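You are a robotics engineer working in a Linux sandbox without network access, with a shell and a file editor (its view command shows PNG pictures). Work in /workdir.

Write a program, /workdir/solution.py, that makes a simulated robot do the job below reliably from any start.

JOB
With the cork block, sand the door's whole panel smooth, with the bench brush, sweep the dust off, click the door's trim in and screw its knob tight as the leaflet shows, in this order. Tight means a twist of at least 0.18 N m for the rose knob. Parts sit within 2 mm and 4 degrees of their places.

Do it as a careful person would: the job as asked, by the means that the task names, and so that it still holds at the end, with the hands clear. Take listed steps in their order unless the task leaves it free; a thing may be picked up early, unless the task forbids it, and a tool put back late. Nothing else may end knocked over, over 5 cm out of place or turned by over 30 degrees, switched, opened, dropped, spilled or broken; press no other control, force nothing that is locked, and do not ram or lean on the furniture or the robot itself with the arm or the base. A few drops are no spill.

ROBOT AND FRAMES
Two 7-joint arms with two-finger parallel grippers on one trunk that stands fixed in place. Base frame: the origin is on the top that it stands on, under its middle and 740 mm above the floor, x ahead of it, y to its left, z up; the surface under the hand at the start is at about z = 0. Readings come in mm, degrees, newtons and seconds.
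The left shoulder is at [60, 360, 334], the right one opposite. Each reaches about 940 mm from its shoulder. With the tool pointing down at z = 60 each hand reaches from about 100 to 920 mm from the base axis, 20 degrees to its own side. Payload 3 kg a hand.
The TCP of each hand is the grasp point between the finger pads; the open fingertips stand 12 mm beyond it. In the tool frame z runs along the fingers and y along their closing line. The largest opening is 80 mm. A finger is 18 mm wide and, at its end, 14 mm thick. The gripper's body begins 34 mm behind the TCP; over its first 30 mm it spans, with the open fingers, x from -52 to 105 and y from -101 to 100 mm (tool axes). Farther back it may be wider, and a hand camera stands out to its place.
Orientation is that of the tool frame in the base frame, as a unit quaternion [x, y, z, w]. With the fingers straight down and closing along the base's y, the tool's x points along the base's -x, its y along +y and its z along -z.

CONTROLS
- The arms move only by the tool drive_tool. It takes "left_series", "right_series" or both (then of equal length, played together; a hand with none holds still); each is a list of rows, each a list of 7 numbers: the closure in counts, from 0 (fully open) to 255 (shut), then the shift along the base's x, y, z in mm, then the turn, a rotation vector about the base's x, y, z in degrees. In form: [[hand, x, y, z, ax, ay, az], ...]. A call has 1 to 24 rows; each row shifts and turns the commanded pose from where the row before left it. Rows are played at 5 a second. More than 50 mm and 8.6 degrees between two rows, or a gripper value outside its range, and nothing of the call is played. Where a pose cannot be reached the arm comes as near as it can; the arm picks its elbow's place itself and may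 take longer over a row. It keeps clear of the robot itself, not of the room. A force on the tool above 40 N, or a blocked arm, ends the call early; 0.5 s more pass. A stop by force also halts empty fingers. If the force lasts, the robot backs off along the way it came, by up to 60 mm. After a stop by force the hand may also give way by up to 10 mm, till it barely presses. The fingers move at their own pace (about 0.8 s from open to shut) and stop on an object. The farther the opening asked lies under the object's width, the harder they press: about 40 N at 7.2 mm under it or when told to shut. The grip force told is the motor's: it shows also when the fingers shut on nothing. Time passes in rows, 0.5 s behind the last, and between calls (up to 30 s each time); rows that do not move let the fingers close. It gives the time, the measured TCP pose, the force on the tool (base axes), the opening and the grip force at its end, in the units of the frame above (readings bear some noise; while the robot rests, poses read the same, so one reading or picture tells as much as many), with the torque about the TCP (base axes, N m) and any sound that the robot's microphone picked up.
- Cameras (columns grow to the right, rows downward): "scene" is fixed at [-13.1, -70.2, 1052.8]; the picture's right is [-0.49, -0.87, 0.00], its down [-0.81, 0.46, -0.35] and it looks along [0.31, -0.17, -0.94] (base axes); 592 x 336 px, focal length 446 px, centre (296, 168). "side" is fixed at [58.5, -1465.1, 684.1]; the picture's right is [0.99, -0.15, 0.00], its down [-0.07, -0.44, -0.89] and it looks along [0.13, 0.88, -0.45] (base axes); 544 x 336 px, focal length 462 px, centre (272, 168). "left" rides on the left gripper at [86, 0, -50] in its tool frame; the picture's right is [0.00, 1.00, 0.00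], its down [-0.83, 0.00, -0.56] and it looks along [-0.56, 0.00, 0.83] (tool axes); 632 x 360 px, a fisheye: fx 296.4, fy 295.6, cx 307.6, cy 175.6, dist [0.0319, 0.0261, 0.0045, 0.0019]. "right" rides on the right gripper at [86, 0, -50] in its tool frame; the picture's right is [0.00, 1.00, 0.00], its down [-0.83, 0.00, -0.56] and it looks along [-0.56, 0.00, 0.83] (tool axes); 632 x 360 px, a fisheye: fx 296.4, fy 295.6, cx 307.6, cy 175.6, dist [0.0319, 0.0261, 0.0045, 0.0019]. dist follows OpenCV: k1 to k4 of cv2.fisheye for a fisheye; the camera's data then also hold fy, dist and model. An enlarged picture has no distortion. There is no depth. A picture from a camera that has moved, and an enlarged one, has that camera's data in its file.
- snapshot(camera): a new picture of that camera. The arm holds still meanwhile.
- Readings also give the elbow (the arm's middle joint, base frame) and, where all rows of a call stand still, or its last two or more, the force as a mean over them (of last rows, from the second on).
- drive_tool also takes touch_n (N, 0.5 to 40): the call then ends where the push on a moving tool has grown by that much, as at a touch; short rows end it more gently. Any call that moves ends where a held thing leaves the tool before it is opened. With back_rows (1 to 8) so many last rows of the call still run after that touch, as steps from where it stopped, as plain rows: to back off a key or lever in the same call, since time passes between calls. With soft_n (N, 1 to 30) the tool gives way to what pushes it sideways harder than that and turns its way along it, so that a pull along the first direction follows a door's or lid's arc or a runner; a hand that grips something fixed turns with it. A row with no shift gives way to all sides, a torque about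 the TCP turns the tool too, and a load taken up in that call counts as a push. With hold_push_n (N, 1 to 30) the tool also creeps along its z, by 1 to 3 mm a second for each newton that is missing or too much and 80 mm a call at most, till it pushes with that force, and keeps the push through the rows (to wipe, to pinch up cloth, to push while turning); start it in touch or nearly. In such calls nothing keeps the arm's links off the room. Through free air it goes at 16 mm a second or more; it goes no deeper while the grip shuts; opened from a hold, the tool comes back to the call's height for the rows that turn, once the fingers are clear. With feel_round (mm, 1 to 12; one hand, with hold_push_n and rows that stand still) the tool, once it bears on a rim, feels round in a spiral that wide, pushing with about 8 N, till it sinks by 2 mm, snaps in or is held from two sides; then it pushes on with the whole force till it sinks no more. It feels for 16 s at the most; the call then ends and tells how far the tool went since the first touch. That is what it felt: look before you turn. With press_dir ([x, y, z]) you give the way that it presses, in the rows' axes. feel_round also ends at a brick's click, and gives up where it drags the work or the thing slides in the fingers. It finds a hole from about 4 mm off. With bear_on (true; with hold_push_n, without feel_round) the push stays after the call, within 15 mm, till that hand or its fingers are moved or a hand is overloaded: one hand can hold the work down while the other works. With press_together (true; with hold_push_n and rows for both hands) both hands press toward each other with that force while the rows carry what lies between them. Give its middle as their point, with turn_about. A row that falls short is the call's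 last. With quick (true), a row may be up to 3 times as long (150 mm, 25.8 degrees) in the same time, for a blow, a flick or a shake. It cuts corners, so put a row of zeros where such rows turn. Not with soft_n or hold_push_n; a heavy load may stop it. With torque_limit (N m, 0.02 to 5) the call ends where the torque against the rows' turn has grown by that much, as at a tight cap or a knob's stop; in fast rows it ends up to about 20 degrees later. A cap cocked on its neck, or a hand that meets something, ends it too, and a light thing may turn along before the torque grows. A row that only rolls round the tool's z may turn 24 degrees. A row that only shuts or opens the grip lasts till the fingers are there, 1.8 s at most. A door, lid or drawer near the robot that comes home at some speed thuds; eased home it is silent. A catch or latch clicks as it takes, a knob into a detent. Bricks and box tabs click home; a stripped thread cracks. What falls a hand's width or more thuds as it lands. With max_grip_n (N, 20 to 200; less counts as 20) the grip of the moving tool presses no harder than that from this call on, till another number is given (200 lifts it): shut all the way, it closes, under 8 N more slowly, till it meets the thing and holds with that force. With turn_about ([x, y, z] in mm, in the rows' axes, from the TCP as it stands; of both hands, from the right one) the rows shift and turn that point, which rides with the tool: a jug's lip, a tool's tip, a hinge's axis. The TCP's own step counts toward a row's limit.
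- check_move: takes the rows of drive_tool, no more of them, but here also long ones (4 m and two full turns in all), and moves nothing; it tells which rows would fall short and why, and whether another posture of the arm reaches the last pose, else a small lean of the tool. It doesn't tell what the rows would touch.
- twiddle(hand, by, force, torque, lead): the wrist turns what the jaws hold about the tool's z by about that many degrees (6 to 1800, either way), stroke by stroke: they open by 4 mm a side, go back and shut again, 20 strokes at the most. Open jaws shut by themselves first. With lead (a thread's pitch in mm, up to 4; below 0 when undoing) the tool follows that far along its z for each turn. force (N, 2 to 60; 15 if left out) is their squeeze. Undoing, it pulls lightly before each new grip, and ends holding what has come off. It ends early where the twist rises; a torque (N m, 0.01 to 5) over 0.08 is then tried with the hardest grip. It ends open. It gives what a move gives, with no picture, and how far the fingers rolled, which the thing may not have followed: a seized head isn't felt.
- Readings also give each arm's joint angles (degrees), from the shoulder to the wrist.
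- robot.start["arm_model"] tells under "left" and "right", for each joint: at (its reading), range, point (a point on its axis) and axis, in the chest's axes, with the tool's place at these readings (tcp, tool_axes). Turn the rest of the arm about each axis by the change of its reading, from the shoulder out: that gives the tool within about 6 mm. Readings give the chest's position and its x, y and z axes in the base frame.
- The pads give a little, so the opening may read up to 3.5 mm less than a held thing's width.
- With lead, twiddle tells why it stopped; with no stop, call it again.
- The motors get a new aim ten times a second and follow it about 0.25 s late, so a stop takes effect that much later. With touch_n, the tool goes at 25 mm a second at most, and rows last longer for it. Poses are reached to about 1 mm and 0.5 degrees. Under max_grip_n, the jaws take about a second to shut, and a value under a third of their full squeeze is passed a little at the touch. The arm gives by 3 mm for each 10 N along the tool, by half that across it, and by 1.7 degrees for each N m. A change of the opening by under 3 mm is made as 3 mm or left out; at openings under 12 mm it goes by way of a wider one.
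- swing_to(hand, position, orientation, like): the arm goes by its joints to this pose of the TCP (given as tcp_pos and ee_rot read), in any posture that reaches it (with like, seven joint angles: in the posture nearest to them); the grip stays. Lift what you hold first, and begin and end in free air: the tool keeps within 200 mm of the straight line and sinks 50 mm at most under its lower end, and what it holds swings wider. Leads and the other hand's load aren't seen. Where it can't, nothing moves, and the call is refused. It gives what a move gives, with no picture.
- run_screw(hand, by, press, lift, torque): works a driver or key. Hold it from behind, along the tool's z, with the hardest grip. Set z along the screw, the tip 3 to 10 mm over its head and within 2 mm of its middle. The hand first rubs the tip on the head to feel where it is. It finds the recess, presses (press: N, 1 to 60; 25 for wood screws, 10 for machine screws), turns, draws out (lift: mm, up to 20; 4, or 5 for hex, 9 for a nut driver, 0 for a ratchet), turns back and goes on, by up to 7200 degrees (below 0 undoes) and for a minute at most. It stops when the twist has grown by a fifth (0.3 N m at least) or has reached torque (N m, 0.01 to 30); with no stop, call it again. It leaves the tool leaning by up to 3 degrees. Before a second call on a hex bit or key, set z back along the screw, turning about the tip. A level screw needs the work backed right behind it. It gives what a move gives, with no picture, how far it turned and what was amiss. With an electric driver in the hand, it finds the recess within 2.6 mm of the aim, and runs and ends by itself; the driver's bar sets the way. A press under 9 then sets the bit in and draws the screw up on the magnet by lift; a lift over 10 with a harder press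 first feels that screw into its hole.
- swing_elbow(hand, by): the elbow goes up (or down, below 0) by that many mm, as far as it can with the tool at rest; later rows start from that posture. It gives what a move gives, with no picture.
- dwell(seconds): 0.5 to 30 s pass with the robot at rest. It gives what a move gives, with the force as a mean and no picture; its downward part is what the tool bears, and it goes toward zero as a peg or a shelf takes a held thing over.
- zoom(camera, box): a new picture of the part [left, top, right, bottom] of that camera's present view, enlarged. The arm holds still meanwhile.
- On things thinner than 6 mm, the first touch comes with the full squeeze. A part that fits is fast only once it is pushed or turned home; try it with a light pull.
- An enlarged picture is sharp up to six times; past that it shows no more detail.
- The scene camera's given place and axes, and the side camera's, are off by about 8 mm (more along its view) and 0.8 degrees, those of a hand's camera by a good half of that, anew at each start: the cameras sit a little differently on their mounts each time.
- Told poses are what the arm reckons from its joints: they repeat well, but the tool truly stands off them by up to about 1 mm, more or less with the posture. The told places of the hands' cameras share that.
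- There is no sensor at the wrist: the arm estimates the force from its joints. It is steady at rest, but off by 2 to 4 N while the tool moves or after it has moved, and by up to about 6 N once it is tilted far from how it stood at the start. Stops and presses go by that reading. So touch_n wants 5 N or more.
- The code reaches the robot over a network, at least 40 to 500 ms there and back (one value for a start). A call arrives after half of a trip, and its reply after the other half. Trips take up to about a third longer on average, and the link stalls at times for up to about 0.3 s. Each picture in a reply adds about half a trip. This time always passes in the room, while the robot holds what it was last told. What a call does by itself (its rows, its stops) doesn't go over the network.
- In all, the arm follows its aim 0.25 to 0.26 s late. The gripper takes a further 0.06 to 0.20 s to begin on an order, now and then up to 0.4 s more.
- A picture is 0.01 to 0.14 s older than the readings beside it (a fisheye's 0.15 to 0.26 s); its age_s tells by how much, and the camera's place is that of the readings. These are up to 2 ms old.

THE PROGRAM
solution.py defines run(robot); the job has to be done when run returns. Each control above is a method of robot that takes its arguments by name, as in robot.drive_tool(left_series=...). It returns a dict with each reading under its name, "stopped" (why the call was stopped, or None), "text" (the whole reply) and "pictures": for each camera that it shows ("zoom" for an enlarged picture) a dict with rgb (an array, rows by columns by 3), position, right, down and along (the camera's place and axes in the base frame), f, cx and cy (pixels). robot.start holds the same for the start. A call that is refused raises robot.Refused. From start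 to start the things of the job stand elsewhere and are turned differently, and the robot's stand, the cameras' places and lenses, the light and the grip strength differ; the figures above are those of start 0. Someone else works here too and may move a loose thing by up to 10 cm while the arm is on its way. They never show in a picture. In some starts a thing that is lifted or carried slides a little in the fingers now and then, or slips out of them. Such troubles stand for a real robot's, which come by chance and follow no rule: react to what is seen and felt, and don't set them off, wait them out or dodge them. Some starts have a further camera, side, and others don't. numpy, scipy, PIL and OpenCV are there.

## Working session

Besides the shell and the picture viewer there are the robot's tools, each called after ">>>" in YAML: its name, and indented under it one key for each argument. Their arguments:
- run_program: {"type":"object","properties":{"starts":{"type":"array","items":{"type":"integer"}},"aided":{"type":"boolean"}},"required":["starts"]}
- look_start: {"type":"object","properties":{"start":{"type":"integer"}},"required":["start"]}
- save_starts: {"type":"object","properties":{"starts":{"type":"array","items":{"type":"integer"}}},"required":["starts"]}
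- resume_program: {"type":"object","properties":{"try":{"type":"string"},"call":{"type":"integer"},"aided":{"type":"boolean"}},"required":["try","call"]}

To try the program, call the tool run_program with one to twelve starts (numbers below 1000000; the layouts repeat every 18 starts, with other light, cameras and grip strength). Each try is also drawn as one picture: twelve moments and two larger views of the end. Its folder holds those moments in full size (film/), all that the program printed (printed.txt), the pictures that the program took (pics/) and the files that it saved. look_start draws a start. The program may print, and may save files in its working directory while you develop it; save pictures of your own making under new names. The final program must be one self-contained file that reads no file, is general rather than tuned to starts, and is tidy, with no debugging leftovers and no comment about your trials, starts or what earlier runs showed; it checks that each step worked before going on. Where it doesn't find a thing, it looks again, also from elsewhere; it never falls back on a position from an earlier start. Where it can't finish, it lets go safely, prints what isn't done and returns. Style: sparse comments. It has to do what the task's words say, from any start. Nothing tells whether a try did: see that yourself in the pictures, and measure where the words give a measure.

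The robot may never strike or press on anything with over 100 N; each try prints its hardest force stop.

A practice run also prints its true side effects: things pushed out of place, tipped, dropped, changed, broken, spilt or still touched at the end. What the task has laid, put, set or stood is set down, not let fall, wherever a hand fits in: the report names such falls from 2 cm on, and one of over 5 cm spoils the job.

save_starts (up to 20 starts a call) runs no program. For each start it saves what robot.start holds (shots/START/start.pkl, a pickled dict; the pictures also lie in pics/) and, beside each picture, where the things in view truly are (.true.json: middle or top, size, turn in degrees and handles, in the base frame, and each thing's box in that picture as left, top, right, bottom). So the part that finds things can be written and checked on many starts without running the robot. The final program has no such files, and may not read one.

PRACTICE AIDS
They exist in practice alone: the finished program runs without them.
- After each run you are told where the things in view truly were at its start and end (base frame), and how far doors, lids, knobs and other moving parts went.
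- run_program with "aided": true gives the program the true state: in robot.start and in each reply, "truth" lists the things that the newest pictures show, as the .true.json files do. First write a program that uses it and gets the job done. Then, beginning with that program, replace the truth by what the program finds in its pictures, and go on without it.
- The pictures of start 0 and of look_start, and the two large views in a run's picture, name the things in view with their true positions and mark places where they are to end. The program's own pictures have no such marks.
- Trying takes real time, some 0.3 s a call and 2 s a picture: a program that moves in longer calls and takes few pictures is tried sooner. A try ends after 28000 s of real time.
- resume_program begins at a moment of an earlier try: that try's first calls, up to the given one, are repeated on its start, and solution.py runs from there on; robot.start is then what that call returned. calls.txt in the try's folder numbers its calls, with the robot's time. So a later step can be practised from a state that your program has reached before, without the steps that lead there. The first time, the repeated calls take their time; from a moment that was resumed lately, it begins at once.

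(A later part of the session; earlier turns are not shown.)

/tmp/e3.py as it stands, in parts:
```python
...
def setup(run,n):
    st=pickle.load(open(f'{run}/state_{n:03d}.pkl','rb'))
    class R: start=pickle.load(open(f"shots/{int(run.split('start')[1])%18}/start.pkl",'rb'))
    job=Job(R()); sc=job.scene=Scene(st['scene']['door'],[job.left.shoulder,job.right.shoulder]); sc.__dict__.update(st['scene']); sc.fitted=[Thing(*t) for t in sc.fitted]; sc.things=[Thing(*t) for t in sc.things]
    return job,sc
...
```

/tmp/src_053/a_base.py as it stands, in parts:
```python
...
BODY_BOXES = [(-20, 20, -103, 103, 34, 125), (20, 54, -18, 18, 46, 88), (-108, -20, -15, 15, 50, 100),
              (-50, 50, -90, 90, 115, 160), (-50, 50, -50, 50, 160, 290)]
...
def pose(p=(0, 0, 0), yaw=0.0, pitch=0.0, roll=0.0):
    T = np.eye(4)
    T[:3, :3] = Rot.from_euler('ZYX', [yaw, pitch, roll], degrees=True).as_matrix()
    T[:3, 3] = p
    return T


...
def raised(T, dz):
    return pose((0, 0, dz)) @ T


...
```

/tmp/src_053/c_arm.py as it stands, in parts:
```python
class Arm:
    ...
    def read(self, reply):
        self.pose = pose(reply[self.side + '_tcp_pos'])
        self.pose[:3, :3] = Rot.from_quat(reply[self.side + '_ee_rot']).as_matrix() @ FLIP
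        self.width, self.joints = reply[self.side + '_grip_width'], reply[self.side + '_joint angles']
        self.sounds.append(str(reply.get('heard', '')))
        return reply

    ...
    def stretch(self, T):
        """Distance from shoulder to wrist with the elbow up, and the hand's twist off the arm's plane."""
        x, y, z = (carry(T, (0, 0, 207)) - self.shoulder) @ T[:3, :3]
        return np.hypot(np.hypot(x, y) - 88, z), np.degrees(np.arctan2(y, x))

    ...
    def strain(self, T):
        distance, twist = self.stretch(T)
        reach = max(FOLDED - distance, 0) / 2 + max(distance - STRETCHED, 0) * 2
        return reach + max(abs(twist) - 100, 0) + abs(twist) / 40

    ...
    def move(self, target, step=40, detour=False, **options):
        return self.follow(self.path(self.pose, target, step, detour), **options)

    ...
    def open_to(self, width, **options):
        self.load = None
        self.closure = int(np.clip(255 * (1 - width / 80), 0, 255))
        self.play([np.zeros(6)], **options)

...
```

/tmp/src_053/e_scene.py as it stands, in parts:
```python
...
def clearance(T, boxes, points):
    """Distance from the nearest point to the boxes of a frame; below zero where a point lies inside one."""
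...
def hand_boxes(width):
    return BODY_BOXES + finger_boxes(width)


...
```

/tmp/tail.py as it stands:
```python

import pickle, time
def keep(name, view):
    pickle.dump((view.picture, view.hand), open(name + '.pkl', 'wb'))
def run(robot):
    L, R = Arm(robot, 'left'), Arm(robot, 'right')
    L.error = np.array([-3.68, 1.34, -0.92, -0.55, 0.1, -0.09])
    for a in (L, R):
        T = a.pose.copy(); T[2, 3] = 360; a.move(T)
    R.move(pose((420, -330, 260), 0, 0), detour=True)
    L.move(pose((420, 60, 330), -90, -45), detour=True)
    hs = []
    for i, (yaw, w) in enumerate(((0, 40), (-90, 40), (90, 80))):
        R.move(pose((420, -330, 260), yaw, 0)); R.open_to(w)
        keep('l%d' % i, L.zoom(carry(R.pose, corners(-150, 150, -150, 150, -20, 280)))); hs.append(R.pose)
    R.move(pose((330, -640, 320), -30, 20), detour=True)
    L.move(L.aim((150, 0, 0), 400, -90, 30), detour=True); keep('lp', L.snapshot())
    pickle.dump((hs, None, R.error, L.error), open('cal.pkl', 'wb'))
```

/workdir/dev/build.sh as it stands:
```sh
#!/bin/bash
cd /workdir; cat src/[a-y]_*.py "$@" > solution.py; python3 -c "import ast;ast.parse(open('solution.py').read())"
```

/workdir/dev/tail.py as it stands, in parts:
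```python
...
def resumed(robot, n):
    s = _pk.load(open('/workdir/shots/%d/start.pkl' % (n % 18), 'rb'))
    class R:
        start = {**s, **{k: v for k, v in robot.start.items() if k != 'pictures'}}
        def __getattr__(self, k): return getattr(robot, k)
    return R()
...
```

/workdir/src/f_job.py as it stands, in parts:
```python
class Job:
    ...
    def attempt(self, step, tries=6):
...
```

>>> resume_program:
  try: "runs/053_start49"
  call: 468
  aided: true

```text
start 49: the program ran to its end; ended at 1048 s after 64 calls; force stops 4, the hardest at 40 N; side effects: none; picture: runs/055_start49/film.png
truly, at the start (base frame, mm): cork block middle [242.0, -591.0, 20.0], turned -5.0 degrees; rough door paint middle [335.0, -284.0, 31.0], turned -90.0 degrees; bench brush middle [405.0, -577.0, 25.0], turned 28.0 degrees; door dust middle [335.0, -284.0, 31.0], turned -90.0 degrees; leaf backplate middle [493.0, -676.0, 6.0], turned -98.0 degrees; corner rose middle [313.0, 97.0, 10.0], turned -107.0 degrees; corner rose middle [395.0, 70.0, 10.0], turned -121.0 degrees; corner rose middle [486.0, 106.0, 10.0], turned -100.0 degrees; corner rose middle [447.0, 44.0, 10.0], turned -92.0 degrees; long beading strip middle [367.0, -66.0, 8.0], turned 2.0 degrees; long beading strip middle [369.0, -18.0, 8.0], turned -8.0 degrees; short beading strip middle [174.0, 3.0, 8.0], turned -112.0 degrees; short beading strip middle [197.0, 61.0, 8.0], turned -90.0 degrees; rose knob middle [527.0, -487.0, 33.0], turned -99.0 degrees; door leaflet middle [587.0, -199.0, 133.0], turned -92.0 degrees; knob holder middle [527.0, -487.0, 13.0], turned -99.0 degrees
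truly, at the end (base frame, mm): cork block middle [242.0, -592.0, 20.0], turned -5.0 degrees; rough door paint middle [335.0, -284.0, 31.0], turned -90.0 degrees; bench brush middle [406.0, -579.0, 25.0], turned 28.0 degrees; door dust middle [335.0, -284.0, 31.0], turned -90.0 degrees; leaf backplate middle [335.0, -447.0, 30.0], turned -90.0 degrees; corner rose middle [261.0, -172.0, 35.0], turned -90.0 degrees; corner rose middle [261.0, -396.0, 35.0], turned -90.0 degrees; corner rose middle [409.0, -172.0, 35.0], turned -90.0 degrees; corner rose middle [409.0, -396.0, 35.0], turned -90.0 degrees; long beading strip middle [409.0, -284.0, 33.0], turned -90.0 degrees; long beading strip middle [261.0, -284.0, 33.0], turned -90.0 degrees; short beading strip middle [335.0, -172.0, 33.0], turned -90.0 degrees; short beading strip middle [335.0, -396.0, 33.0], turned -90.0 degrees; rose knob middle [335.0, -447.0, 43.0], turned -120.0 degrees; foam roller middle [385.0, 570.0, 50.0], turned 0.0 degrees; rose sleeve middle [285.0, 670.0, 48.0], turned 0.0 degrees
clock: 894.4
left_tcp_pos: [339.7, 619.9, 359.8]
left_ee_rot: [-0.253, 0.952, -0.044, -0.165]
left_contact_force: [0.1, 1.0, -0.6]
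left_mean force: [0.05, 1.0, -0.6]
left_torque: [-0.1, -0.3, -0.19]
left_grip_width: 79.6
left_grasp_force: 0.0
left_joint angles: [-50.0, -18.0, 8.3, 131.2, -1.7, 86.0, -12.3]
left_elbow: [55.9, 336.9, 660.2]
right_tcp_pos: [335.8, -447.4, 77.8]
right_ee_rot: [0.489, 0.854, 0.091, -0.15]
right_contact_force: [0.5, -1.4, 2.1]
right_mean force: [-1.02, -1.26, 8.54]
right_torque: [0.15, 0.11, 0.01]
right_grip_width: 29.6
right_grasp_force: 27.8
right_joint angles: [0.6, 0.5, -21.3, 164.2, 24.2, 33.5, 16.5]
right_elbow: [139.9, -389.0, 649.0]
right joints allow a turn about the tool's z of: [100.0, -220.0]
the right tool went since the first touch: [-0.1, -0.1, -0.1]
chest position: [0.1, 0.0, 334.0]
chest axes: [[1.0, 0.0, 0.0], [0.0, 1.0, 0.0], [0.0, 0.0, 1.0]
[('rose knob', [335.0, -447.0, 49.0], -100.0, 0)]
True True
```

```bash
cd /workdir; dev/build.sh; cp -r src /tmp/src_056; tail -3 solution.py
```

```text
    job.astray = None
    job.attempt(lambda: job.travel(job.arm.rest), 2)
    print('Not done: ' + '; '.join(name for name, _ in steps) if steps else 'The job is done.')
```

>>> run_program:
  starts: [58,59,60,61,62,63,64,65,66,67,68,69]

```text
start 58: the program ran to its end; ended at 1008 s after 472 calls; force stops 0; side effects: none; picture: runs/056_start58/film.png
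truly, at the start (base frame, mm): cork block middle [178.0, -587.0, 20.0], turned 28.0 degrees; rough door paint middle [335.0, -284.0, 31.0], turned -90.0 degrees; bench brush middle [225.0, -677.0, 25.0], turned -6.0 degrees; door dust middle [335.0, -284.0, 31.0], turned -90.0 degrees; leaf backplate middle [534.0, -641.0, 6.0], turned -66.0 degrees; corner rose middle [369.0, 99.0, 10.0], turned -81.0 degrees; corner rose middle [503.0, 38.0, 10.0], turned -58.0 degrees; corner rose middle [489.0, 100.0, 10.0], turned -61.0 degrees; corner rose middle [427.0, -45.0, 10.0], turned -67.0 degrees; long beading strip middle [264.0, -78.0, 8.0], turned -3.0 degrees; long beading strip middle [292.0, -15.0, 8.0], turned 8.0 degrees; short beading strip middle [264.0, 36.0, 8.0], turned -88.0 degrees; short beading strip middle [239.0, 98.0, 8.0], turned -66.0 degrees; rose knob middle [569.0, -544.0, 33.0], turned -129.0 degrees; door leaflet middle [602.0, -209.0, 133.0], turned -90.0 degrees; knob holder middle [569.0, -544.0, 13.0], turned -129.0 degrees
truly, at the end (base frame, mm): cork block middle [179.0, -589.0, 20.0], turned 28.0 degrees; rough door paint middle [335.0, -284.0, 31.0], turned -90.0 degrees; bench brush middle [226.0, -678.0, 25.0], turned -6.0 degrees; door dust middle [335.0, -284.0, 31.0], turned -90.0 degrees; leaf backplate middle [335.0, -447.0, 30.0], turned -90.0 degrees; corner rose middle [261.0, -396.0, 35.0], turned -90.0 degrees; corner rose middle [409.0, -172.0, 35.0], turned -90.0 degrees; corner rose middle [261.0, -172.0, 35.0], turned -90.0 degrees; corner rose middle [409.0, -396.0, 35.0], turned -90.0 degrees; long beading strip middle [409.0, -284.0, 33.0], turned -90.0 degrees; long beading strip middle [261.0, -284.0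, 33.0], turned -90.0 degrees; short beading strip middle [335.0, -172.0, 33.0], turned -90.0 degrees; short beading strip middle [335.0, -396.0, 33.0], turned -90.0 degrees; rose knob middle [335.0, -447.0, 43.0], turned -149.0 degrees; foam roller middle [385.0, 570.0, 50.0], turned 0.0 degrees; ribbed sleeve middle [395.0, 670.0, 48.0], turned 0.0 degrees
The job is done.

start 59: the program ran to its end; ended at 251 s after 158 calls; force stops 0; side effects: none; picture: runs/056_start59/film.png
truly, at the start (base frame, mm): cork block middle [189.0, -558.0, 20.0], turned -6.0 degrees; rough door paint middle [335.0, -284.0, 31.0], turned -90.0 degrees; bench brush middle [192.0, -659.0, 25.0], turned -9.0 degrees; door dust middle [335.0, -284.0, 31.0], turned -90.0 degrees; leaf backplate middle [360.0, -608.0, 6.0], turned -80.0 degrees; corner rose middle [374.0, 106.0, 10.0], turned -70.0 degrees; corner rose middle [379.0, 51.0, 10.0], turned -84.0 degrees; corner rose middle [581.0, 73.0, 10.0], turned -65.0 degrees; corner rose middle [434.0, 41.0, 10.0], turned -115.0 degrees; long beading strip middle [297.0, -55.0, 8.0], turned 1.0 degrees; long beading strip middle [282.0, -14.0, 8.0], turned 2.0 degrees; short beading strip middle [166.0, 28.0, 8.0], turned -95.0 degrees; short beading strip middle [243.0, 92.0, 8.0], turned -98.0 degrees; rose knob middle [460.0, -581.0, 33.0], turned -88.0 degrees; knob holder middle [460.0, -581.0, 13.0], turned -88.0 degrees; door leaflet middle [580.0, -227.0, 133.0], turned -92.0 degrees
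truly, at the end (base frame, mm): cork block middle [116.0, -533.0, 20.0], turned -6.0 degrees; rough door paint middle [335.0, -284.0, 31.0], turned -90.0 degrees; bench brush middle [192.0, -659.0, 25.0], turned -9.0 degrees; door dust middle [335.0, -284.0, 31.0], turned -90.0 degrees; leaf backplate middle [360.0, -608.0, 6.0], turned -80.0 degrees; corner rose middle [374.0, 106.0, 10.0], turned -70.0 degrees; corner rose middle [379.0, 51.0, 10.0], turned -84.0 degrees; corner rose middle [581.0, 73.0, 10.0], turned -65.0 degrees; corner rose middle [434.0, 41.0, 10.0], turned -115.0 degrees; long beading strip middle [297.0, -55.0, 8.0], turned 1.0 degrees; long beading strip middle [282.0, -14.0, 8.0], turned 2.0 degrees; short beading strip middle [166.0, 28.0, 8.0], turned -95.0 degrees; short beading strip middle [243.0, 92.0, 8.0], turned -98.0 degrees; rose knob middle [460.0, -581.0, 33.0], turned -88.0 degrees; foam roller middle [385.0, 570.0, 50.0], turned 0.0 degrees; knob holder middle [460.0, -581.0, 13.0], turned -88.0 degrees
Trouble: the fingers did not close on the cork block
Trouble: the arm does not reach its place
Trouble: the arm does not reach its place
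Trouble: the arm does not reach its place
Trouble: the arm does not reach its place
Trouble: the arm does not reach its place
Not done: sanding the panel; sweeping the dust off; clicking in a rose; clicking in a rose; clicking in a rose; clicking in a rose; clicking in a long strip; clicking in a long strip; clicking in a short strip; clicking in a short strip; clicking in a plate; setting the knob in; screwing the knob tight

start 60: the program ran to its end; ended at 872 s after 473 calls; force stops 1, the hardest at 40 N; side effects: none; picture: runs/056_start60/film.png
truly, at the start (base frame, mm): cork block middle [280.0, -562.0, 20.0], turned 10.0 degrees; rough door paint middle [335.0, -284.0, 31.0], turned -90.0 degrees; bench brush middle [295.0, -648.0, 25.0], turned -12.0 degrees; door dust middle [335.0, -284.0, 31.0], turned -90.0 degrees; leaf backplate middle [426.0, -660.0, 6.0], turned -106.0 degrees; corner rose middle [307.0, 33.0, 10.0], turned -95.0 degrees; corner rose middle [378.0, 69.0, 10.0], turned -128.0 degrees; corner rose middle [521.0, 125.0, 10.0], turned -56.0 degrees; corner rose middle [503.0, 43.0, 10.0], turned -95.0 degrees; long beading strip middle [335.0, -81.0, 8.0], turned 1.0 degrees; long beading strip middle [364.0, -32.0, 8.0], turned 4.0 degrees; short beading strip middle [184.0, 53.0, 8.0], turned -103.0 degrees; short beading strip middle [188.0, 99.0, 8.0], turned -92.0 degrees; rose knob middle [510.0, -580.0, 33.0], turned -70.0 degrees; door leaflet middle [597.0, -238.0, 133.0], turned -91.0 degrees; thumb nut middle [365.0, 165.0, 7.0], turned 0.0 degrees
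truly, at the end (base frame, mm): cork block middle [280.0, -564.0, 20.0], turned 9.0 degrees; rough door paint middle [335.0, -284.0, 31.0], turned -90.0 degrees; bench brush middle [297.0, -649.0, 25.0], turned -12.0 degrees; door dust middle [335.0, -284.0, 31.0], turned -90.0 degrees; leaf backplate middle [335.0, -447.0, 30.0], turned -90.0 degrees; corner rose middle [261.0, -396.0, 35.0], turned -90.0 degrees; corner rose middle [261.0, -172.0, 35.0], turned -90.0 degrees; corner rose middle [409.0, -396.0, 35.0], turned -89.0 degrees; corner rose middle [409.0, -172.0, 35.0], turned -90.0 degrees; long beading strip middle [409.0, -284.0, 33.0], turned -90.0 degrees; long beading strip middle [261.0, -284.0, 33.0], turned -90.0 degrees; short beading strip middle [335.0, -172.0, 33.0], turned -90.0 degrees; short beading strip middle [335.0, -396.0, 33.0], turned -90.0 degrees; rose knob middle [335.0, -447.0, 43.0], turned -90.0 degrees; foam roller middle [385.0, 570.0, 50.0], turned 0.0 degrees; rose sleeve middle [285.0, 670.0, 48.0], turned 0.0 degrees
The job is done.

start 61: the program ran to its end; ended at 1011 s after 469 calls; force stops 2, the hardest at 40 N; side effects: none; picture: runs/056_start61/film.png
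truly, at the start (base frame, mm): cork block middle [281.0, -568.0, 20.0], turned -10.0 degrees; rough door paint middle [335.0, -284.0, 31.0], turned -90.0 degrees; bench brush middle [194.0, -677.0, 25.0], turned -8.0 degrees; door dust middle [335.0, -284.0, 31.0], turned -90.0 degrees; leaf backplate middle [525.0, -637.0, 6.0], turned -82.0 degrees; corner rose middle [377.0, 98.0, 10.0], turned -82.0 degrees; corner rose middle [474.0, -30.0, 10.0], turned -83.0 degrees; corner rose middle [464.0, 134.0, 10.0], turned -121.0 degrees; corner rose middle [434.0, 60.0, 10.0], turned -77.0 degrees; long beading strip middle [364.0, -80.0, 8.0], turned -1.0 degrees; long beading strip middle [319.0, -39.0, 8.0], turned 4.0 degrees; short beading strip middle [277.0, 23.0, 8.0], turned -88.0 degrees; short beading strip middle [186.0, 79.0, 8.0], turned -110.0 degrees; rose knob middle [500.0, -549.0, 33.0], turned -60.0 degrees; knob holder middle [500.0, -549.0, 13.0], turned -60.0 degrees; door leaflet middle [610.0, -268.0, 133.0], turned -90.0 degrees
truly, at the end (base frame, mm): cork block middle [283.0, -569.0, 20.0], turned -10.0 degrees; rough door paint middle [335.0, -284.0, 31.0], turned -90.0 degrees; bench brush middle [193.0, -677.0, 25.0], turned -8.0 degrees; door dust middle [335.0, -284.0, 31.0], turned -90.0 degrees; leaf backplate middle [335.0, -447.0, 30.0], turned -90.0 degrees; corner rose middle [409.0, -396.0, 35.0], turned -90.0 degrees; corner rose middle [409.0, -172.0, 35.0], turned -90.0 degrees; corner rose middle [261.0, -172.0, 35.0], turned -90.0 degrees; corner rose middle [261.0, -396.0, 35.0], turned -90.0 degrees; long beading strip middle [409.0, -284.0, 33.0], turned -90.0 degrees; long beading strip middle [261.0, -284.0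, 33.0], turned -90.0 degrees; short beading strip middle [335.0, -396.0, 33.0], turned -90.0 degrees; short beading strip middle [335.0, -172.0, 33.0], turned -90.0 degrees; rose knob middle [335.0, -447.0, 43.0], turned -82.0 degrees; foam roller middle [385.0, 570.0, 50.0], turned 0.0 degrees; ribbed sleeve middle [395.0, 670.0, 48.0], turned 0.0 degrees
The job is done.

start 62: the program ran to its end; ended at 949 s after 481 calls; force stops 1, the hardest at 40 N; side effects: none; picture: runs/056_start62/film.png
truly, at the start (base frame, mm): cork block middle [399.0, -558.0, 20.0], turned -2.0 degrees; rough door paint middle [335.0, -284.0, 31.0], turned -90.0 degrees; bench brush middle [298.0, -690.0, 25.0], turned 1.0 degrees; door dust middle [335.0, -284.0, 31.0], turned -90.0 degrees; leaf backplate middle [375.0, -636.0, 6.0], turned -91.0 degrees; corner rose middle [329.0, 65.0, 10.0], turned -93.0 degrees; corner rose middle [380.0, 41.0, 10.0], turned -107.0 degrees; corner rose middle [490.0, 133.0, 10.0], turned -132.0 degrees; corner rose middle [526.0, 34.0, 10.0], turned -61.0 degrees; long beading strip middle [317.0, -71.0, 8.0], turned 8.0 degrees; long beading strip middle [363.0, -6.0, 8.0], turned -3.0 degrees; short beading strip middle [179.0, 16.0, 8.0], turned -112.0 degrees; short beading strip middle [242.0, 94.0, 8.0], turned -89.0 degrees; rose knob middle [529.0, -581.0, 33.0], turned -117.0 degrees; door leaflet middle [570.0, -275.0, 133.0], turned -91.0 degrees; thumb nut middle [365.0, 165.0, 7.0], turned 0.0 degrees
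truly, at the end (base frame, mm): cork block middle [400.0, -560.0, 20.0], turned 0.0 degrees; rough door paint middle [335.0, -284.0, 31.0], turned -90.0 degrees; bench brush middle [299.0, -691.0, 25.0], turned 0.0 degrees; door dust middle [335.0, -284.0, 31.0], turned -90.0 degrees; leaf backplate middle [335.0, -447.0, 30.0], turned -90.0 degrees; corner rose middle [409.0, -396.0, 35.0], turned -90.0 degrees; corner rose middle [409.0, -172.0, 35.0], turned -90.0 degrees; corner rose middle [261.0, -172.0, 35.0], turned -90.0 degrees; corner rose middle [261.0, -396.0, 35.0], turned -90.0 degrees; long beading strip middle [409.0, -284.0, 33.0], turned -90.0 degrees; long beading strip middle [261.0, -284.0, 33.0], turned -90.0 degrees; short beading strip middle [335.0, -172.0, 33.0], turned -90.0 degrees; short beading strip middle [335.0, -396.0, 33.0], turned -90.0 degrees; rose knob middle [335.0, -447.0, 43.0], turned -139.0 degrees; roller frame middle [325.0, 400.0, 74.0], turned -90.0 degrees; knob holder middle [529.0, -581.0, 13.0], turned -117.0 degrees
The job is done.

start 63: the program ran to its end; ended at 1001 s after 512 calls; force stops 1, the hardest at 40 N; side effects: none; picture: runs/056_start63/film.png
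truly, at the start (base frame, mm): cork block middle [309.0, -590.0, 20.0], turned 17.0 degrees; rough door paint middle [335.0, -284.0, 31.0], turned -90.0 degrees; bench brush middle [161.0, -609.0, 25.0], turned 29.0 degrees; door dust middle [335.0, -284.0, 31.0], turned -90.0 degrees; leaf backplate middle [561.0, -619.0, 6.0], turned -88.0 degrees; corner rose middle [404.0, 117.0, 10.0], turned -91.0 degrees; corner rose middle [353.0, 88.0, 10.0], turned -122.0 degrees; corner rose middle [532.0, 65.0, 10.0], turned -101.0 degrees; corner rose middle [519.0, 11.0, 10.0], turned -68.0 degrees; long beading strip middle [365.0, -73.0, 8.0], turned -5.0 degrees; long beading strip middle [346.0, -13.0, 8.0], turned 4.0 degrees; short beading strip middle [259.0, 36.0, 8.0], turned -92.0 degrees; short beading strip middle [244.0, 90.0, 8.0], turned -76.0 degrees; rose knob middle [496.0, -539.0, 33.0], turned -76.0 degrees; knob holder middle [496.0, -539.0, 13.0], turned -76.0 degrees; door leaflet middle [590.0, -245.0, 133.0], turned -96.0 degrees
truly, at the end (base frame, mm): cork block middle [311.0, -589.0, 20.0], turned 18.0 degrees; rough door paint middle [335.0, -284.0, 31.0], turned -90.0 degrees; bench brush middle [162.0, -609.0, 25.0], turned -150.0 degrees; door dust middle [335.0, -284.0, 31.0], turned -90.0 degrees; leaf backplate middle [335.0, -447.0, 30.0], turned -90.0 degrees; corner rose middle [409.0, -172.0, 35.0], turned -90.0 degrees; corner rose middle [261.0, -172.0, 35.0], turned -90.0 degrees; corner rose middle [261.0, -396.0, 35.0], turned -180.0 degrees; corner rose middle [409.0, -396.0, 35.0], turned -90.0 degrees; long beading strip middle [409.0, -284.0, 33.0], turned -90.0 degrees; long beading strip middle [261.0, -284.0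, 33.0], turned -90.0 degrees; short beading strip middle [335.0, -172.0, 33.0], turned -90.0 degrees; short beading strip middle [335.0, -396.0, 33.0], turned -90.0 degrees; rose knob middle [335.0, -447.0, 43.0], turned -91.0 degrees; foam roller middle [385.0, 570.0, 50.0], turned 0.0 degrees; ribbed sleeve middle [395.0, 670.0, 48.0], turned 0.0 degrees
Trouble: the brush slipped out of the fingers
The job is done.

start 64: the program ran to its end; ended at 873 s after 465 calls; force stops 1, the hardest at 40 N; side effects: none; picture: runs/056_start64/film.png
truly, at the start (base frame, mm): cork block middle [283.0, -570.0, 20.0], turned -8.0 degrees; rough door paint middle [335.0, -284.0, 31.0], turned -90.0 degrees; bench brush middle [287.0, -666.0, 25.0], turned 8.0 degrees; door dust middle [335.0, -284.0, 31.0], turned -90.0 degrees; leaf backplate middle [434.0, -651.0, 6.0], turned -72.0 degrees; corner rose middle [391.0, 89.0, 10.0], turned -82.0 degrees; corner rose middle [403.0, 34.0, 10.0], turned -92.0 degrees; corner rose middle [506.0, 121.0, 10.0], turned -72.0 degrees; corner rose middle [497.0, 48.0, 10.0], turned -86.0 degrees; long beading strip middle [313.0, -58.0, 8.0], turned 3.0 degrees; long beading strip middle [401.0, -11.0, 8.0], turned 2.0 degrees; short beading strip middle [228.0, 35.0, 8.0], turned -114.0 degrees; short beading strip middle [281.0, 105.0, 8.0], turned -78.0 degrees; rose knob middle [479.0, -571.0, 33.0], turned -81.0 degrees; knob holder middle [479.0, -571.0, 13.0], turned -81.0 degrees; door leaflet middle [591.0, -301.0, 133.0], turned -85.0 degrees
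truly, at the end (base frame, mm): cork block middle [284.0, -570.0, 20.0], turned -8.0 degrees; rough door paint middle [335.0, -284.0, 31.0], turned -90.0 degrees; bench brush middle [288.0, -667.0, 25.0], turned 7.0 degrees; door dust middle [335.0, -284.0, 31.0], turned -90.0 degrees; leaf backplate middle [335.0, -447.0, 30.0], turned -90.0 degrees; corner rose middle [409.0, -172.0, 35.0], turned -90.0 degrees; corner rose middle [261.0, -172.0, 35.0], turned -91.0 degrees; corner rose middle [409.0, -396.0, 35.0], turned -90.0 degrees; corner rose middle [261.0, -396.0, 35.0], turned -90.0 degrees; long beading strip middle [261.0, -284.0, 33.0], turned -90.0 degrees; long beading strip middle [409.0, -284.0, 33.0], turned -90.0 degrees; short beading strip middle [335.0, -396.0, 33.0], turned -90.0 degrees; short beading strip middle [335.0, -172.0, 33.0], turned -90.0 degrees; rose knob middle [335.0, -447.0, 43.0], turned -105.0 degrees; foam roller middle [385.0, 570.0, 50.0], turned 0.0 degrees; rose sleeve middle [285.0, 670.0, 48.0], turned 0.0 degrees
The job is done.

start 65: the program ran to its end; ended at 1206 s after 552 calls; force stops 1, the hardest at 40 N; side effects: none; picture: runs/056_start65/film.png
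truly, at the start (base frame, mm): cork block middle [231.0, -572.0, 20.0], turned -6.0 degrees; rough door paint middle [335.0, -284.0, 31.0], turned -90.0 degrees; bench brush middle [300.0, -681.0, 25.0], turned -9.0 degrees; door dust middle [335.0, -284.0, 31.0], turned -90.0 degrees; leaf backplate middle [504.0, -604.0, 6.0], turned -75.0 degrees; corner rose middle [257.0, 48.0, 10.0], turned -71.0 degrees; corner rose middle [366.0, 44.0, 10.0], turned -86.0 degrees; corner rose middle [533.0, 105.0, 10.0], turned -113.0 degrees; corner rose middle [533.0, -11.0, 10.0], turned -58.0 degrees; long beading strip middle [367.0, -64.0, 8.0], turned -6.0 degrees; long beading strip middle [341.0, -13.0, 8.0], turned -5.0 degrees; short beading strip middle [175.0, -56.0, 8.0], turned -70.0 degrees; short beading strip middle [161.0, 106.0, 8.0], turned -98.0 degrees; rose knob middle [401.0, -581.0, 33.0], turned -82.0 degrees; door leaflet middle [583.0, -328.0, 133.0], turned -88.0 degrees; knob holder middle [401.0, -581.0, 13.0], turned -82.0 degrees
truly, at the end (base frame, mm): cork block middle [232.0, -571.0, 20.0], turned -6.0 degrees; rough door paint middle [335.0, -284.0, 31.0], turned -90.0 degrees; bench brush middle [300.0, -680.0, 25.0], turned -9.0 degrees; door dust middle [335.0, -284.0, 31.0], turned -90.0 degrees; leaf backplate middle [335.0, -447.0, 30.0], turned -90.0 degrees; corner rose middle [261.0, -172.0, 35.0], turned -90.0 degrees; corner rose middle [409.0, -396.0, 35.0], turned -90.0 degrees; corner rose middle [409.0, -172.0, 35.0], turned -90.0 degrees; corner rose middle [261.0, -396.0, 35.0], turned -90.0 degrees; long beading strip middle [261.0, -284.0, 33.0], turned -90.0 degrees; long beading strip middle [409.0, -284.0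, 33.0], turned -90.0 degrees; short beading strip middle [335.0, -396.0, 33.0], turned -90.0 degrees; short beading strip middle [335.0, -172.0, 33.0], turned -90.0 degrees; rose knob middle [335.0, -447.0, 43.0], turned -105.0 degrees; foam roller middle [385.0, 570.0, 50.0], turned 0.0 degrees; rose sleeve middle [285.0, 670.0, 48.0], turned 0.0 degrees
Trouble: the rose slipped out of the fingers
Trouble: the fingers did not close on the plate
The job is done.

start 66: the program ran to its end; ended at 1041 s after 490 calls; force stops 1, the hardest at 40 N; side effects: none; picture: runs/056_start66/film.png
truly, at the start (base frame, mm): cork block middle [173.0, -580.0, 20.0], turned -4.0 degrees; rough door paint middle [335.0, -284.0, 31.0], turned -90.0 degrees; bench brush middle [291.0, -654.0, 25.0], turned 12.0 degrees; door dust middle [335.0, -284.0, 31.0], turned -90.0 degrees; leaf backplate middle [353.0, -556.0, 6.0], turned -72.0 degrees; corner rose middle [313.0, 52.0, 10.0], turned -96.0 degrees; corner rose middle [430.0, -13.0, 10.0], turned -97.0 degrees; corner rose middle [505.0, 104.0, 10.0], turned -60.0 degrees; corner rose middle [505.0, -18.0, 10.0], turned -76.0 degrees; long beading strip middle [344.0, -63.0, 8.0], turned 3.0 degrees; long beading strip middle [299.0, -4.0, 8.0], turned 3.0 degrees; short beading strip middle [189.0, 54.0, 8.0], turned -82.0 degrees; short beading strip middle [264.0, 126.0, 8.0], turned -95.0 degrees; rose knob middle [480.0, -562.0, 33.0], turned -91.0 degrees; door leaflet middle [576.0, -306.0, 133.0], turned -90.0 degrees; knob holder middle [480.0, -562.0, 13.0], turned -91.0 degrees
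truly, at the end (base frame, mm): cork block middle [173.0, -579.0, 20.0], turned -5.0 degrees; rough door paint middle [335.0, -284.0, 31.0], turned -90.0 degrees; bench brush middle [293.0, -655.0, 25.0], turned 12.0 degrees; door dust middle [335.0, -284.0, 31.0], turned -90.0 degrees; leaf backplate middle [335.0, -447.0, 30.0], turned -90.0 degrees; corner rose middle [261.0, -396.0, 35.0], turned -90.0 degrees; corner rose middle [409.0, -172.0, 35.0], turned -90.0 degrees; corner rose middle [409.0, -396.0, 35.0], turned -90.0 degrees; corner rose middle [261.0, -172.0, 35.0], turned -90.0 degrees; long beading strip middle [409.0, -284.0, 33.0], turned -90.0 degrees; long beading strip middle [261.0, -284.0, 33.0], turned -90.0 degrees; short beading strip middle [335.0, -396.0, 33.0], turned -90.0 degrees; short beading strip middle [335.0, -172.0, 33.0], turned -90.0 degrees; rose knob middle [335.0, -447.0, 43.0], turned -108.0 degrees; knob holder middle [480.0, -562.0, 13.0], turned -91.0 degrees; roller frame middle [325.0, 400.0, 74.0], turned -90.0 degrees
Trouble: the fingers did not close on the plate
The job is done.

start 67: the program ran to its end; ended at 909 s after 480 calls; force stops 1, the hardest at 40 N; side effects: none; picture: runs/056_start67/film.png
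truly, at the start (base frame, mm): cork block middle [242.0, -591.0, 20.0], turned -5.0 degrees; rough door paint middle [335.0, -284.0, 31.0], turned -90.0 degrees; bench brush middle [405.0, -577.0, 25.0], turned 28.0 degrees; door dust middle [335.0, -284.0, 31.0], turned -90.0 degrees; leaf backplate middle [493.0, -676.0, 6.0], turned -98.0 degrees; corner rose middle [313.0, 97.0, 10.0], turned -107.0 degrees; corner rose middle [395.0, 70.0, 10.0], turned -121.0 degrees; corner rose middle [486.0, 106.0, 10.0], turned -100.0 degrees; corner rose middle [447.0, 44.0, 10.0], turned -92.0 degrees; long beading strip middle [367.0, -66.0, 8.0], turned 2.0 degrees; long beading strip middle [369.0, -18.0, 8.0], turned -8.0 degrees; short beading strip middle [174.0, 3.0, 8.0], turned -112.0 degrees; short beading strip middle [197.0, 61.0, 8.0], turned -90.0 degrees; rose knob middle [527.0, -487.0, 33.0], turned -99.0 degrees; knob holder middle [527.0, -487.0, 13.0], turned -99.0 degrees; door leaflet middle [587.0, -199.0, 133.0], turned -92.0 degrees
truly, at the end (base frame, mm): cork block middle [244.0, -591.0, 20.0], turned -4.0 degrees; rough door paint middle [335.0, -284.0, 31.0], turned -90.0 degrees; bench brush middle [406.0, -577.0, 25.0], turned 28.0 degrees; door dust middle [335.0, -284.0, 31.0], turned -90.0 degrees; leaf backplate middle [335.0, -447.0, 30.0], turned -90.0 degrees; corner rose middle [261.0, -396.0, 35.0], turned -90.0 degrees; corner rose middle [261.0, -172.0, 35.0], turned -91.0 degrees; corner rose middle [409.0, -172.0, 35.0], turned -89.0 degrees; corner rose middle [409.0, -396.0, 35.0], turned -91.0 degrees; long beading strip middle [409.0, -284.0, 33.0], turned -90.0 degrees; long beading strip middle [261.0, -284.0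, 33.0], turned -90.0 degrees; short beading strip middle [335.0, -172.0, 33.0], turned -90.0 degrees; short beading strip middle [335.0, -396.0, 33.0], turned -90.0 degrees; rose knob middle [335.0, -447.0, 43.0], turned -118.0 degrees; foam roller middle [385.0, 570.0, 50.0], turned 0.0 degrees; ribbed sleeve middle [395.0, 670.0, 48.0], turned 0.0 degrees
The job is done.

start 68: the program ran to its end; ended at 976 s after 464 calls; force stops 2, the hardest at 40 N; side effects: none; picture: runs/056_start68/film.png
truly, at the start (base frame, mm): cork block middle [203.0, -561.0, 20.0], turned -5.0 degrees; rough door paint middle [335.0, -284.0, 31.0], turned -90.0 degrees; bench brush middle [313.0, -670.0, 25.0], turned -19.0 degrees; door dust middle [335.0, -284.0, 31.0], turned -90.0 degrees; leaf backplate middle [451.0, -676.0, 6.0], turned -79.0 degrees; corner rose middle [319.0, 89.0, 10.0], turned -79.0 degrees; corner rose middle [379.0, 82.0, 10.0], turned -94.0 degrees; corner rose middle [457.0, 113.0, 10.0], turned -94.0 degrees; corner rose middle [456.0, 31.0, 10.0], turned -100.0 degrees; long beading strip middle [326.0, -79.0, 8.0], turned 0.0 degrees; long beading strip middle [367.0, -26.0, 8.0], turned 7.0 degrees; short beading strip middle [184.0, -6.0, 8.0], turned -119.0 degrees; short beading strip middle [222.0, 83.0, 8.0], turned -92.0 degrees; rose knob middle [555.0, -563.0, 33.0], turned -123.0 degrees; door leaflet middle [591.0, -199.0, 133.0], turned -90.0 degrees; thumb nut middle [365.0, 165.0, 7.0], turned 0.0 degrees
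truly, at the end (base frame, mm): cork block middle [203.0, -561.0, 20.0], turned -6.0 degrees; rough door paint middle [335.0, -284.0, 31.0], turned -90.0 degrees; bench brush middle [314.0, -670.0, 25.0], turned -19.0 degrees; door dust middle [335.0, -284.0, 31.0], turned -90.0 degrees; leaf backplate middle [335.0, -447.0, 30.0], turned -90.0 degrees; corner rose middle [261.0, -396.0, 35.0], turned -90.0 degrees; corner rose middle [261.0, -172.0, 35.0], turned -90.0 degrees; corner rose middle [409.0, -396.0, 35.0], turned -90.0 degrees; corner rose middle [409.0, -172.0, 35.0], turned -90.0 degrees; long beading strip middle [409.0, -284.0, 33.0], turned -90.0 degrees; long beading strip middle [261.0, -284.0, 33.0], turned -90.0 degrees; short beading strip middle [335.0, -172.0, 33.0], turned -90.0 degrees; short beading strip middle [335.0, -396.0, 33.0], turned -90.0 degrees; rose knob middle [335.0, -447.0, 43.0], turned -148.0 degrees; foam roller middle [385.0, 570.0, 50.0], turned 0.0 degrees; roller frame middle [325.0, 400.0, 74.0], turned -90.0 degrees
The job is done.

start 69: the program ran to its end; ended at 878 s after 468 calls; force stops 1, the hardest at 40 N; side effects: none; picture: runs/056_start69/film.png
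truly, at the start (base frame, mm): cork block middle [359.0, -586.0, 20.0], turned -10.0 degrees; rough door paint middle [335.0, -284.0, 31.0], turned -90.0 degrees; bench brush middle [258.0, -682.0, 25.0], turned 0.0 degrees; door dust middle [335.0, -284.0, 31.0], turned -90.0 degrees; leaf backplate middle [487.0, -644.0, 6.0], turned -98.0 degrees; corner rose middle [368.0, 89.0, 10.0], turned -82.0 degrees; corner rose middle [382.0, 15.0, 10.0], turned -71.0 degrees; corner rose middle [544.0, -6.0, 10.0], turned -119.0 degrees; corner rose middle [426.0, 79.0, 10.0], turned -72.0 degrees; long beading strip middle [287.0, -75.0, 8.0], turned 9.0 degrees; long beading strip middle [247.0, -17.0, 8.0], turned -6.0 degrees; short beading strip middle [241.0, 43.0, 8.0], turned -91.0 degrees; short beading strip middle [204.0, 109.0, 8.0], turned -100.0 degrees; rose knob middle [486.0, -576.0, 33.0], turned -103.0 degrees; door leaflet middle [577.0, -288.0, 133.0], turned -88.0 degrees; knob holder middle [486.0, -576.0, 13.0], turned -103.0 degrees
truly, at the end (base frame, mm): cork block middle [359.0, -587.0, 20.0], turned -9.0 degrees; rough door paint middle [335.0, -284.0, 31.0], turned -90.0 degrees; bench brush middle [258.0, -682.0, 25.0], turned 0.0 degrees; door dust middle [335.0, -284.0, 31.0], turned -90.0 degrees; leaf backplate middle [335.0, -447.0, 30.0], turned -90.0 degrees; corner rose middle [409.0, -172.0, 35.0], turned -90.0 degrees; corner rose middle [261.0, -396.0, 35.0], turned -90.0 degrees; corner rose middle [261.0, -172.0, 35.0], turned -90.0 degrees; corner rose middle [409.0, -396.0, 35.0], turned -90.0 degrees; long beading strip middle [409.0, -284.0, 33.0], turned -90.0 degrees; long beading strip middle [261.0, -284.0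, 33.0], turned -90.0 degrees; short beading strip middle [335.0, -396.0, 33.0], turned -90.0 degrees; short beading strip middle [335.0, -172.0, 33.0], turned -90.0 degrees; rose knob middle [335.0, -447.0, 43.0], turned -127.0 degrees; foam roller middle [385.0, 570.0, 50.0], turned 0.0 degrees; ribbed sleeve middle [395.0, 670.0, 48.0], turned 0.0 degrees
The job is done.
```

```bash
cd /workdir; awk '{printf "%s:%s:%s ", $1,$2,substr($4,1,5)}' runs/056_start59/calls.txt | cut -c 500-1400; echo; cat > dev/exp13.py <<'E'

def run(robot):
    job = Job(resumed(robot, START))
    job.right.open_to(80); job.right.move(raised(job.right.pose, 100))
    print(job.attempt(job.find_door, 1), job.attempt(job.sand, TRIES))
E
echo "START, TRIES = 59, 2" >> dev/exp13.py; dev/build.sh dev/tail.py dev/exp13.py
```

```text
6.2:swing 39:68.4:drive 40:69.3:drive 41:69.5:zoom 42:70.9:drive 43:76.1:drive 44:76.3:zoom 45:77.6:drive 46:79.1:drive 47:80.8:drive 48:82.6:drive 49:84.3:drive 50:88.0:drive 51:89.7:drive 52:90.8:drive 53:92.9:drive 54:98.0:drive 55:99.5:drive 56:99.7:zoom 57:101.1:drive 58:109.1:drive 59:109.3:zoom 60:110.6:drive 61:111.5:drive 62:112.5:drive 63:113.5:drive 64:114.5:drive 65:115.4:drive 66:116.3:drive 67:117.2:drive 68:118.0:drive 69:118.9:drive 70:120.0:drive 71:120.9:drive 72:126.4:drive 73:130.7:swing 74:131.7:drive 75:131.9:zoom 76:137.9:drive 77:138.8:drive 78:139.0:zoom 79:143.4:drive 80:144.3:drive 81:144.5:zoom 82:146.0:drive 83:151.7:drive 84:153.2:drive 85:153.3:zoom 86:154.7:drive 87:155.6:drive 88:156.5:drive 89:157.4:drive 90:158.2:drive 91:159.1:drive 92:160.0:drive 93:160.8:drive 94:161.7:drive 95:162.6:drive 96:163.7:drive 97:164.8:drive 98:170.4:drive 99:171.5:drive 10
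```

>>> resume_program:
  try: "runs/056_start59"
  call: 53
  aided: true

```text
start 59: the program ran to its end; ended at 213 s after 78 calls; force stops 0; side effects: none; picture: runs/057_start59/film.png
truly, at the start (base frame, mm): cork block middle [189.0, -558.0, 20.0], turned -6.0 degrees; rough door paint middle [335.0, -284.0, 31.0], turned -90.0 degrees; bench brush middle [192.0, -659.0, 25.0], turned -9.0 degrees; door dust middle [335.0, -284.0, 31.0], turned -90.0 degrees; leaf backplate middle [360.0, -608.0, 6.0], turned -80.0 degrees; corner rose middle [374.0, 106.0, 10.0], turned -70.0 degrees; corner rose middle [379.0, 51.0, 10.0], turned -84.0 degrees; corner rose middle [581.0, 73.0, 10.0], turned -65.0 degrees; corner rose middle [434.0, 41.0, 10.0], turned -115.0 degrees; long beading strip middle [297.0, -55.0, 8.0], turned 1.0 degrees; long beading strip middle [282.0, -14.0, 8.0], turned 2.0 degrees; short beading strip middle [166.0, 28.0, 8.0], turned -95.0 degrees; short beading strip middle [243.0, 92.0, 8.0], turned -98.0 degrees; rose knob middle [460.0, -581.0, 33.0], turned -88.0 degrees; knob holder middle [460.0, -581.0, 13.0], turned -88.0 degrees; door leaflet middle [580.0, -227.0, 133.0], turned -92.0 degrees
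truly, at the end (base frame, mm): cork block middle [116.0, -533.0, 20.0], turned -6.0 degrees; rough door paint middle [335.0, -284.0, 31.0], turned -90.0 degrees; bench brush middle [192.0, -659.0, 25.0], turned -9.0 degrees; door dust middle [335.0, -284.0, 31.0], turned -90.0 degrees; leaf backplate middle [360.0, -608.0, 6.0], turned -80.0 degrees; corner rose middle [374.0, 106.0, 10.0], turned -70.0 degrees; corner rose middle [379.0, 51.0, 10.0], turned -84.0 degrees; corner rose middle [581.0, 73.0, 10.0], turned -65.0 degrees; corner rose middle [434.0, 41.0, 10.0], turned -115.0 degrees; long beading strip middle [297.0, -55.0, 8.0], turned 1.0 degrees; long beading strip middle [282.0, -14.0, 8.0], turned 2.0 degrees; short beading strip middle [166.0, 28.0, 8.0], turned -95.0 degrees; short beading strip middle [243.0, 92.0, 8.0], turned -98.0 degrees; rose knob middle [460.0, -581.0, 33.0], turned -88.0 degrees; foam roller middle [385.0, 570.0, 50.0], turned 0.0 degrees; knob holder middle [460.0, -581.0, 13.0], turned -88.0 degrees
Trouble: the arm does not reach its place
Trouble: the arm does not reach its place
True False
```

```bash
cd /workdir; d=$(ls -d runs/*_start59 | tail -1); echo $d; sed -n '/sand/,$p' $d/log.txt | cut -c1-260 | awk '!s[substr($0,1,60)]++' | head -24
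```

```text
runs/057_start59
== call 37 t152 sand
    swing l t163 p[339.5 619.8 360.5] a[30.1 20.2  0.2] F[0 0 1] w80.1 q[-52 -18  10 131  -2  86 -12]
    swing r t164 p[ 374.8 -575.9  360. ] a[-21.5  19.8  -0.1] F[ 1  0 -1] w80.1 q[-47 -18  13 131   0  86 -14]
plan cork block right cost 73 at [ 118. -531.   -0.] -6 grip [ 0.  0. 29.] [ 0. 28.] 72 to [ 335. -284.] -0
   note ["right hand out of reach, approached as far as the arm can: row 20 (row 20: the arm would meet the robot's body; short by 31.0 mm and 0.0 degrees)"]
   SHORT [ 118. -531.  139.] [-6. 28. -0.] r t175 p[ 128.4 -560.3  139.6] a[-6.  28.3  0. ] F[0 1 0] w80.1 q[ -7 -43 -60 174 -59  75  -7]
   SHORT [ 115. -532.   76.] [-6. 28.  0.] r t178 p[ 128.4 -560.2  139.6] a[-6.  28.3  0.1] F[0 1 0] w72.0 q[ -7 -43 -60 174 -59  75  -7]
TROUBLE Failed('the arm does not reach its place') r t185 p[ 128.4 -560.2  139.6] a[-6.  28.3  0.1] F[0 1 0] w72.0 q[ -7 -43 -60 174 -59  75  -7]
== call 59 t187 sand
    swing r t194 p[ 441.6 -594.2  389.9] a[ 0.1 34.  -0.1] F[1 2 1] w80.1 q[ 24   0 -49 108 -14 103 -24]
plan cork block right cost 76 at [ 117. -531.   -0.] -6 grip [ 0.  0. 29.] [ 0. 28.] 72 to [ 335. -284.] -0
   SHORT [ 117. -531.  139.] [-6. 28. -0.] r t201 p[ 127.4 -561.1  139.6] a[-6.  27.9  0.2] F[0 0 1] w80.1 q[ -8 -43 -60 174 -59  74  -7]
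   SHORT [ 115. -532.   76.] [-6. 28.  0.] r t204 p[ 127.4 -561.1  139.6] a[-6.2 28.1 -0.1] F[0 0 1] w72.0 q[ -8 -43 -60 174 -59  74  -7]
TROUBLE Failed('the arm does not reach its place') r t211 p[ 127.4 -561.1  139.6] a[-6.2 28.1 -0.1] F[0 0 1] w72.0 q[ -8 -43 -60 174 -59  74  -7]
```

```bash
cd /workdir; cat > /tmp/e6.py <<'E'
__name__='x'
exec(open('/tmp/e3.py').read())
job,sc=setup('runs/057_start59',59); arm=job.right; col=np.concatenate(sc.columns); print(arm.shoulder)
for p in ([118,-531],[121.5,-541],[125,-551],[128.4,-560.3],[132,-570]):
    for z in (139.6,29):
        T=pose((*p,z),-6,28); print(p,z,np.round(arm.stretch(T)),'strain %.0f'%arm.strain(T),'clear %.0f'%clearance(T,hand_boxes(80),col),[round(clearance(T,[b],col)) for b in BODY_BOXES])
E
python3 /tmp/e6.py; grep -h "would meet the robot" -A1 runs/0[2-5]*/log.txt | grep SHORT | cut -c1-150 | sort | uniq | awk 'NR%3==0' | head -14; grep -h "^plan" runs/03[89]*/log.txt runs/040*/log.txt runs/052*/log.txt | sed -E 's/.*cost ([0-9]+).*/\1/' | sort -n | tail -12 | tr '\n' ' '
```

```text
[  59.9 -359.8  334. ]
[118, -531] 139.6 [157. -46.] strain 39 clear -1 [-1, 12, 12, -1, 12]
[118, -531] 29 [181. -38.] strain 27 clear -1 [-1, 12, 12, 12, 12]
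[121.5, -541] 139.6 [166. -47.] strain 34 clear 3 [4, 12, 12, 3, 12]
[121.5, -541] 29 [189. -39.] strain 22 clear 7 [7, 12, 12, 12, 12]
[125, -551] 139.6 [176. -48.] strain 29 clear 9 [12, 12, 12, 9, 12]
[125, -551] 29 [198. -40.] strain 18 clear 12 [12, 12, 12, 12, 12]
[128.4, -560.3] 139.6 [185. -49.] strain 25 clear 12 [12, 12, 12, 12, 12]
[128.4, -560.3] 29 [207. -41.] strain 14 clear 12 [12, 12, 12, 12, 12]
[132, -570] 139.6 [195. -49.] strain 20 clear 12 [12, 12, 12, 12, 12]
[132, -570] 29 [215. -42.] strain 9 clear 12 [12, 12, 12, 12, 12]
   SHORT [ 117. -531.  139.] [-6. 28. -0.] r t201 p[ 127.4 -561.1  139.6] a[-6.  27.9  0.2] F[0 0 1] w80.1 q[ -8 -43 -60 174 -59  74  -7]
   SHORT [ 180. -578.  130.] [30. 28.  0.] r t245 p[ 179.7 -577.6   94.3] a[30.2 28.   0.2] F[-3 -1  0] w70.7 q[-13 -14 -43 174 -66  41 -24]
   SHORT [ 331. -280.  133.] [ 90.  28. -38.] r t558 p[ 330.9 -280.5   93. ] a[ 90.3  28.  -38.4] F[-1  3 -1] w37.9 q[   0   -7   31  174 -108   38   
   SHORT [ 335. -447.   61.] [0. 0. 0.] r t186 p[ 334.9 -447.8   71.9] a[-0.2 -0.2 -0.3] F[-1  1  0] w49.6 q[ 58  -3 -85 174 -29   7   2]
   SHORT [ 335. -447.   61.] [0. 0. 0.] r t189 p[ 334.9 -447.7   71.9] a[-0.1 -0.2 -0.3] F[-1  1  0] w49.6 q[ 58  -3 -85 174 -29   7   2]
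   SHORT [ 365. -284.  203.] [ 0. 30.  0.] r t207 p[ 176.3 -592.    89. ] a[29.8 20.  -0. ] F[1 1 1] w72.5 q[-25 -11 -40 174 -66  30 -32]
   SHORT [ 377. -284.  200.] [ 0. 34.  0.] r t356 p[ 177.5 -588.3   92.1] a[26.6 20.2  0. ] F[ 1 -1  0] w72.3 q[-20 -13 -45 174 -64  33 -30]
   SHORT [ 442. -594.  390.] [ 0. 34.  0.] r t209 p[ 176.3 -592.    88.9] a[29.8 20.  -0. ] F[1 1 0] w80.0 q[-25 -11 -40 174 -66  30 -32]
15 18 18 19 19 22 24 26 26 27 27 37 
```

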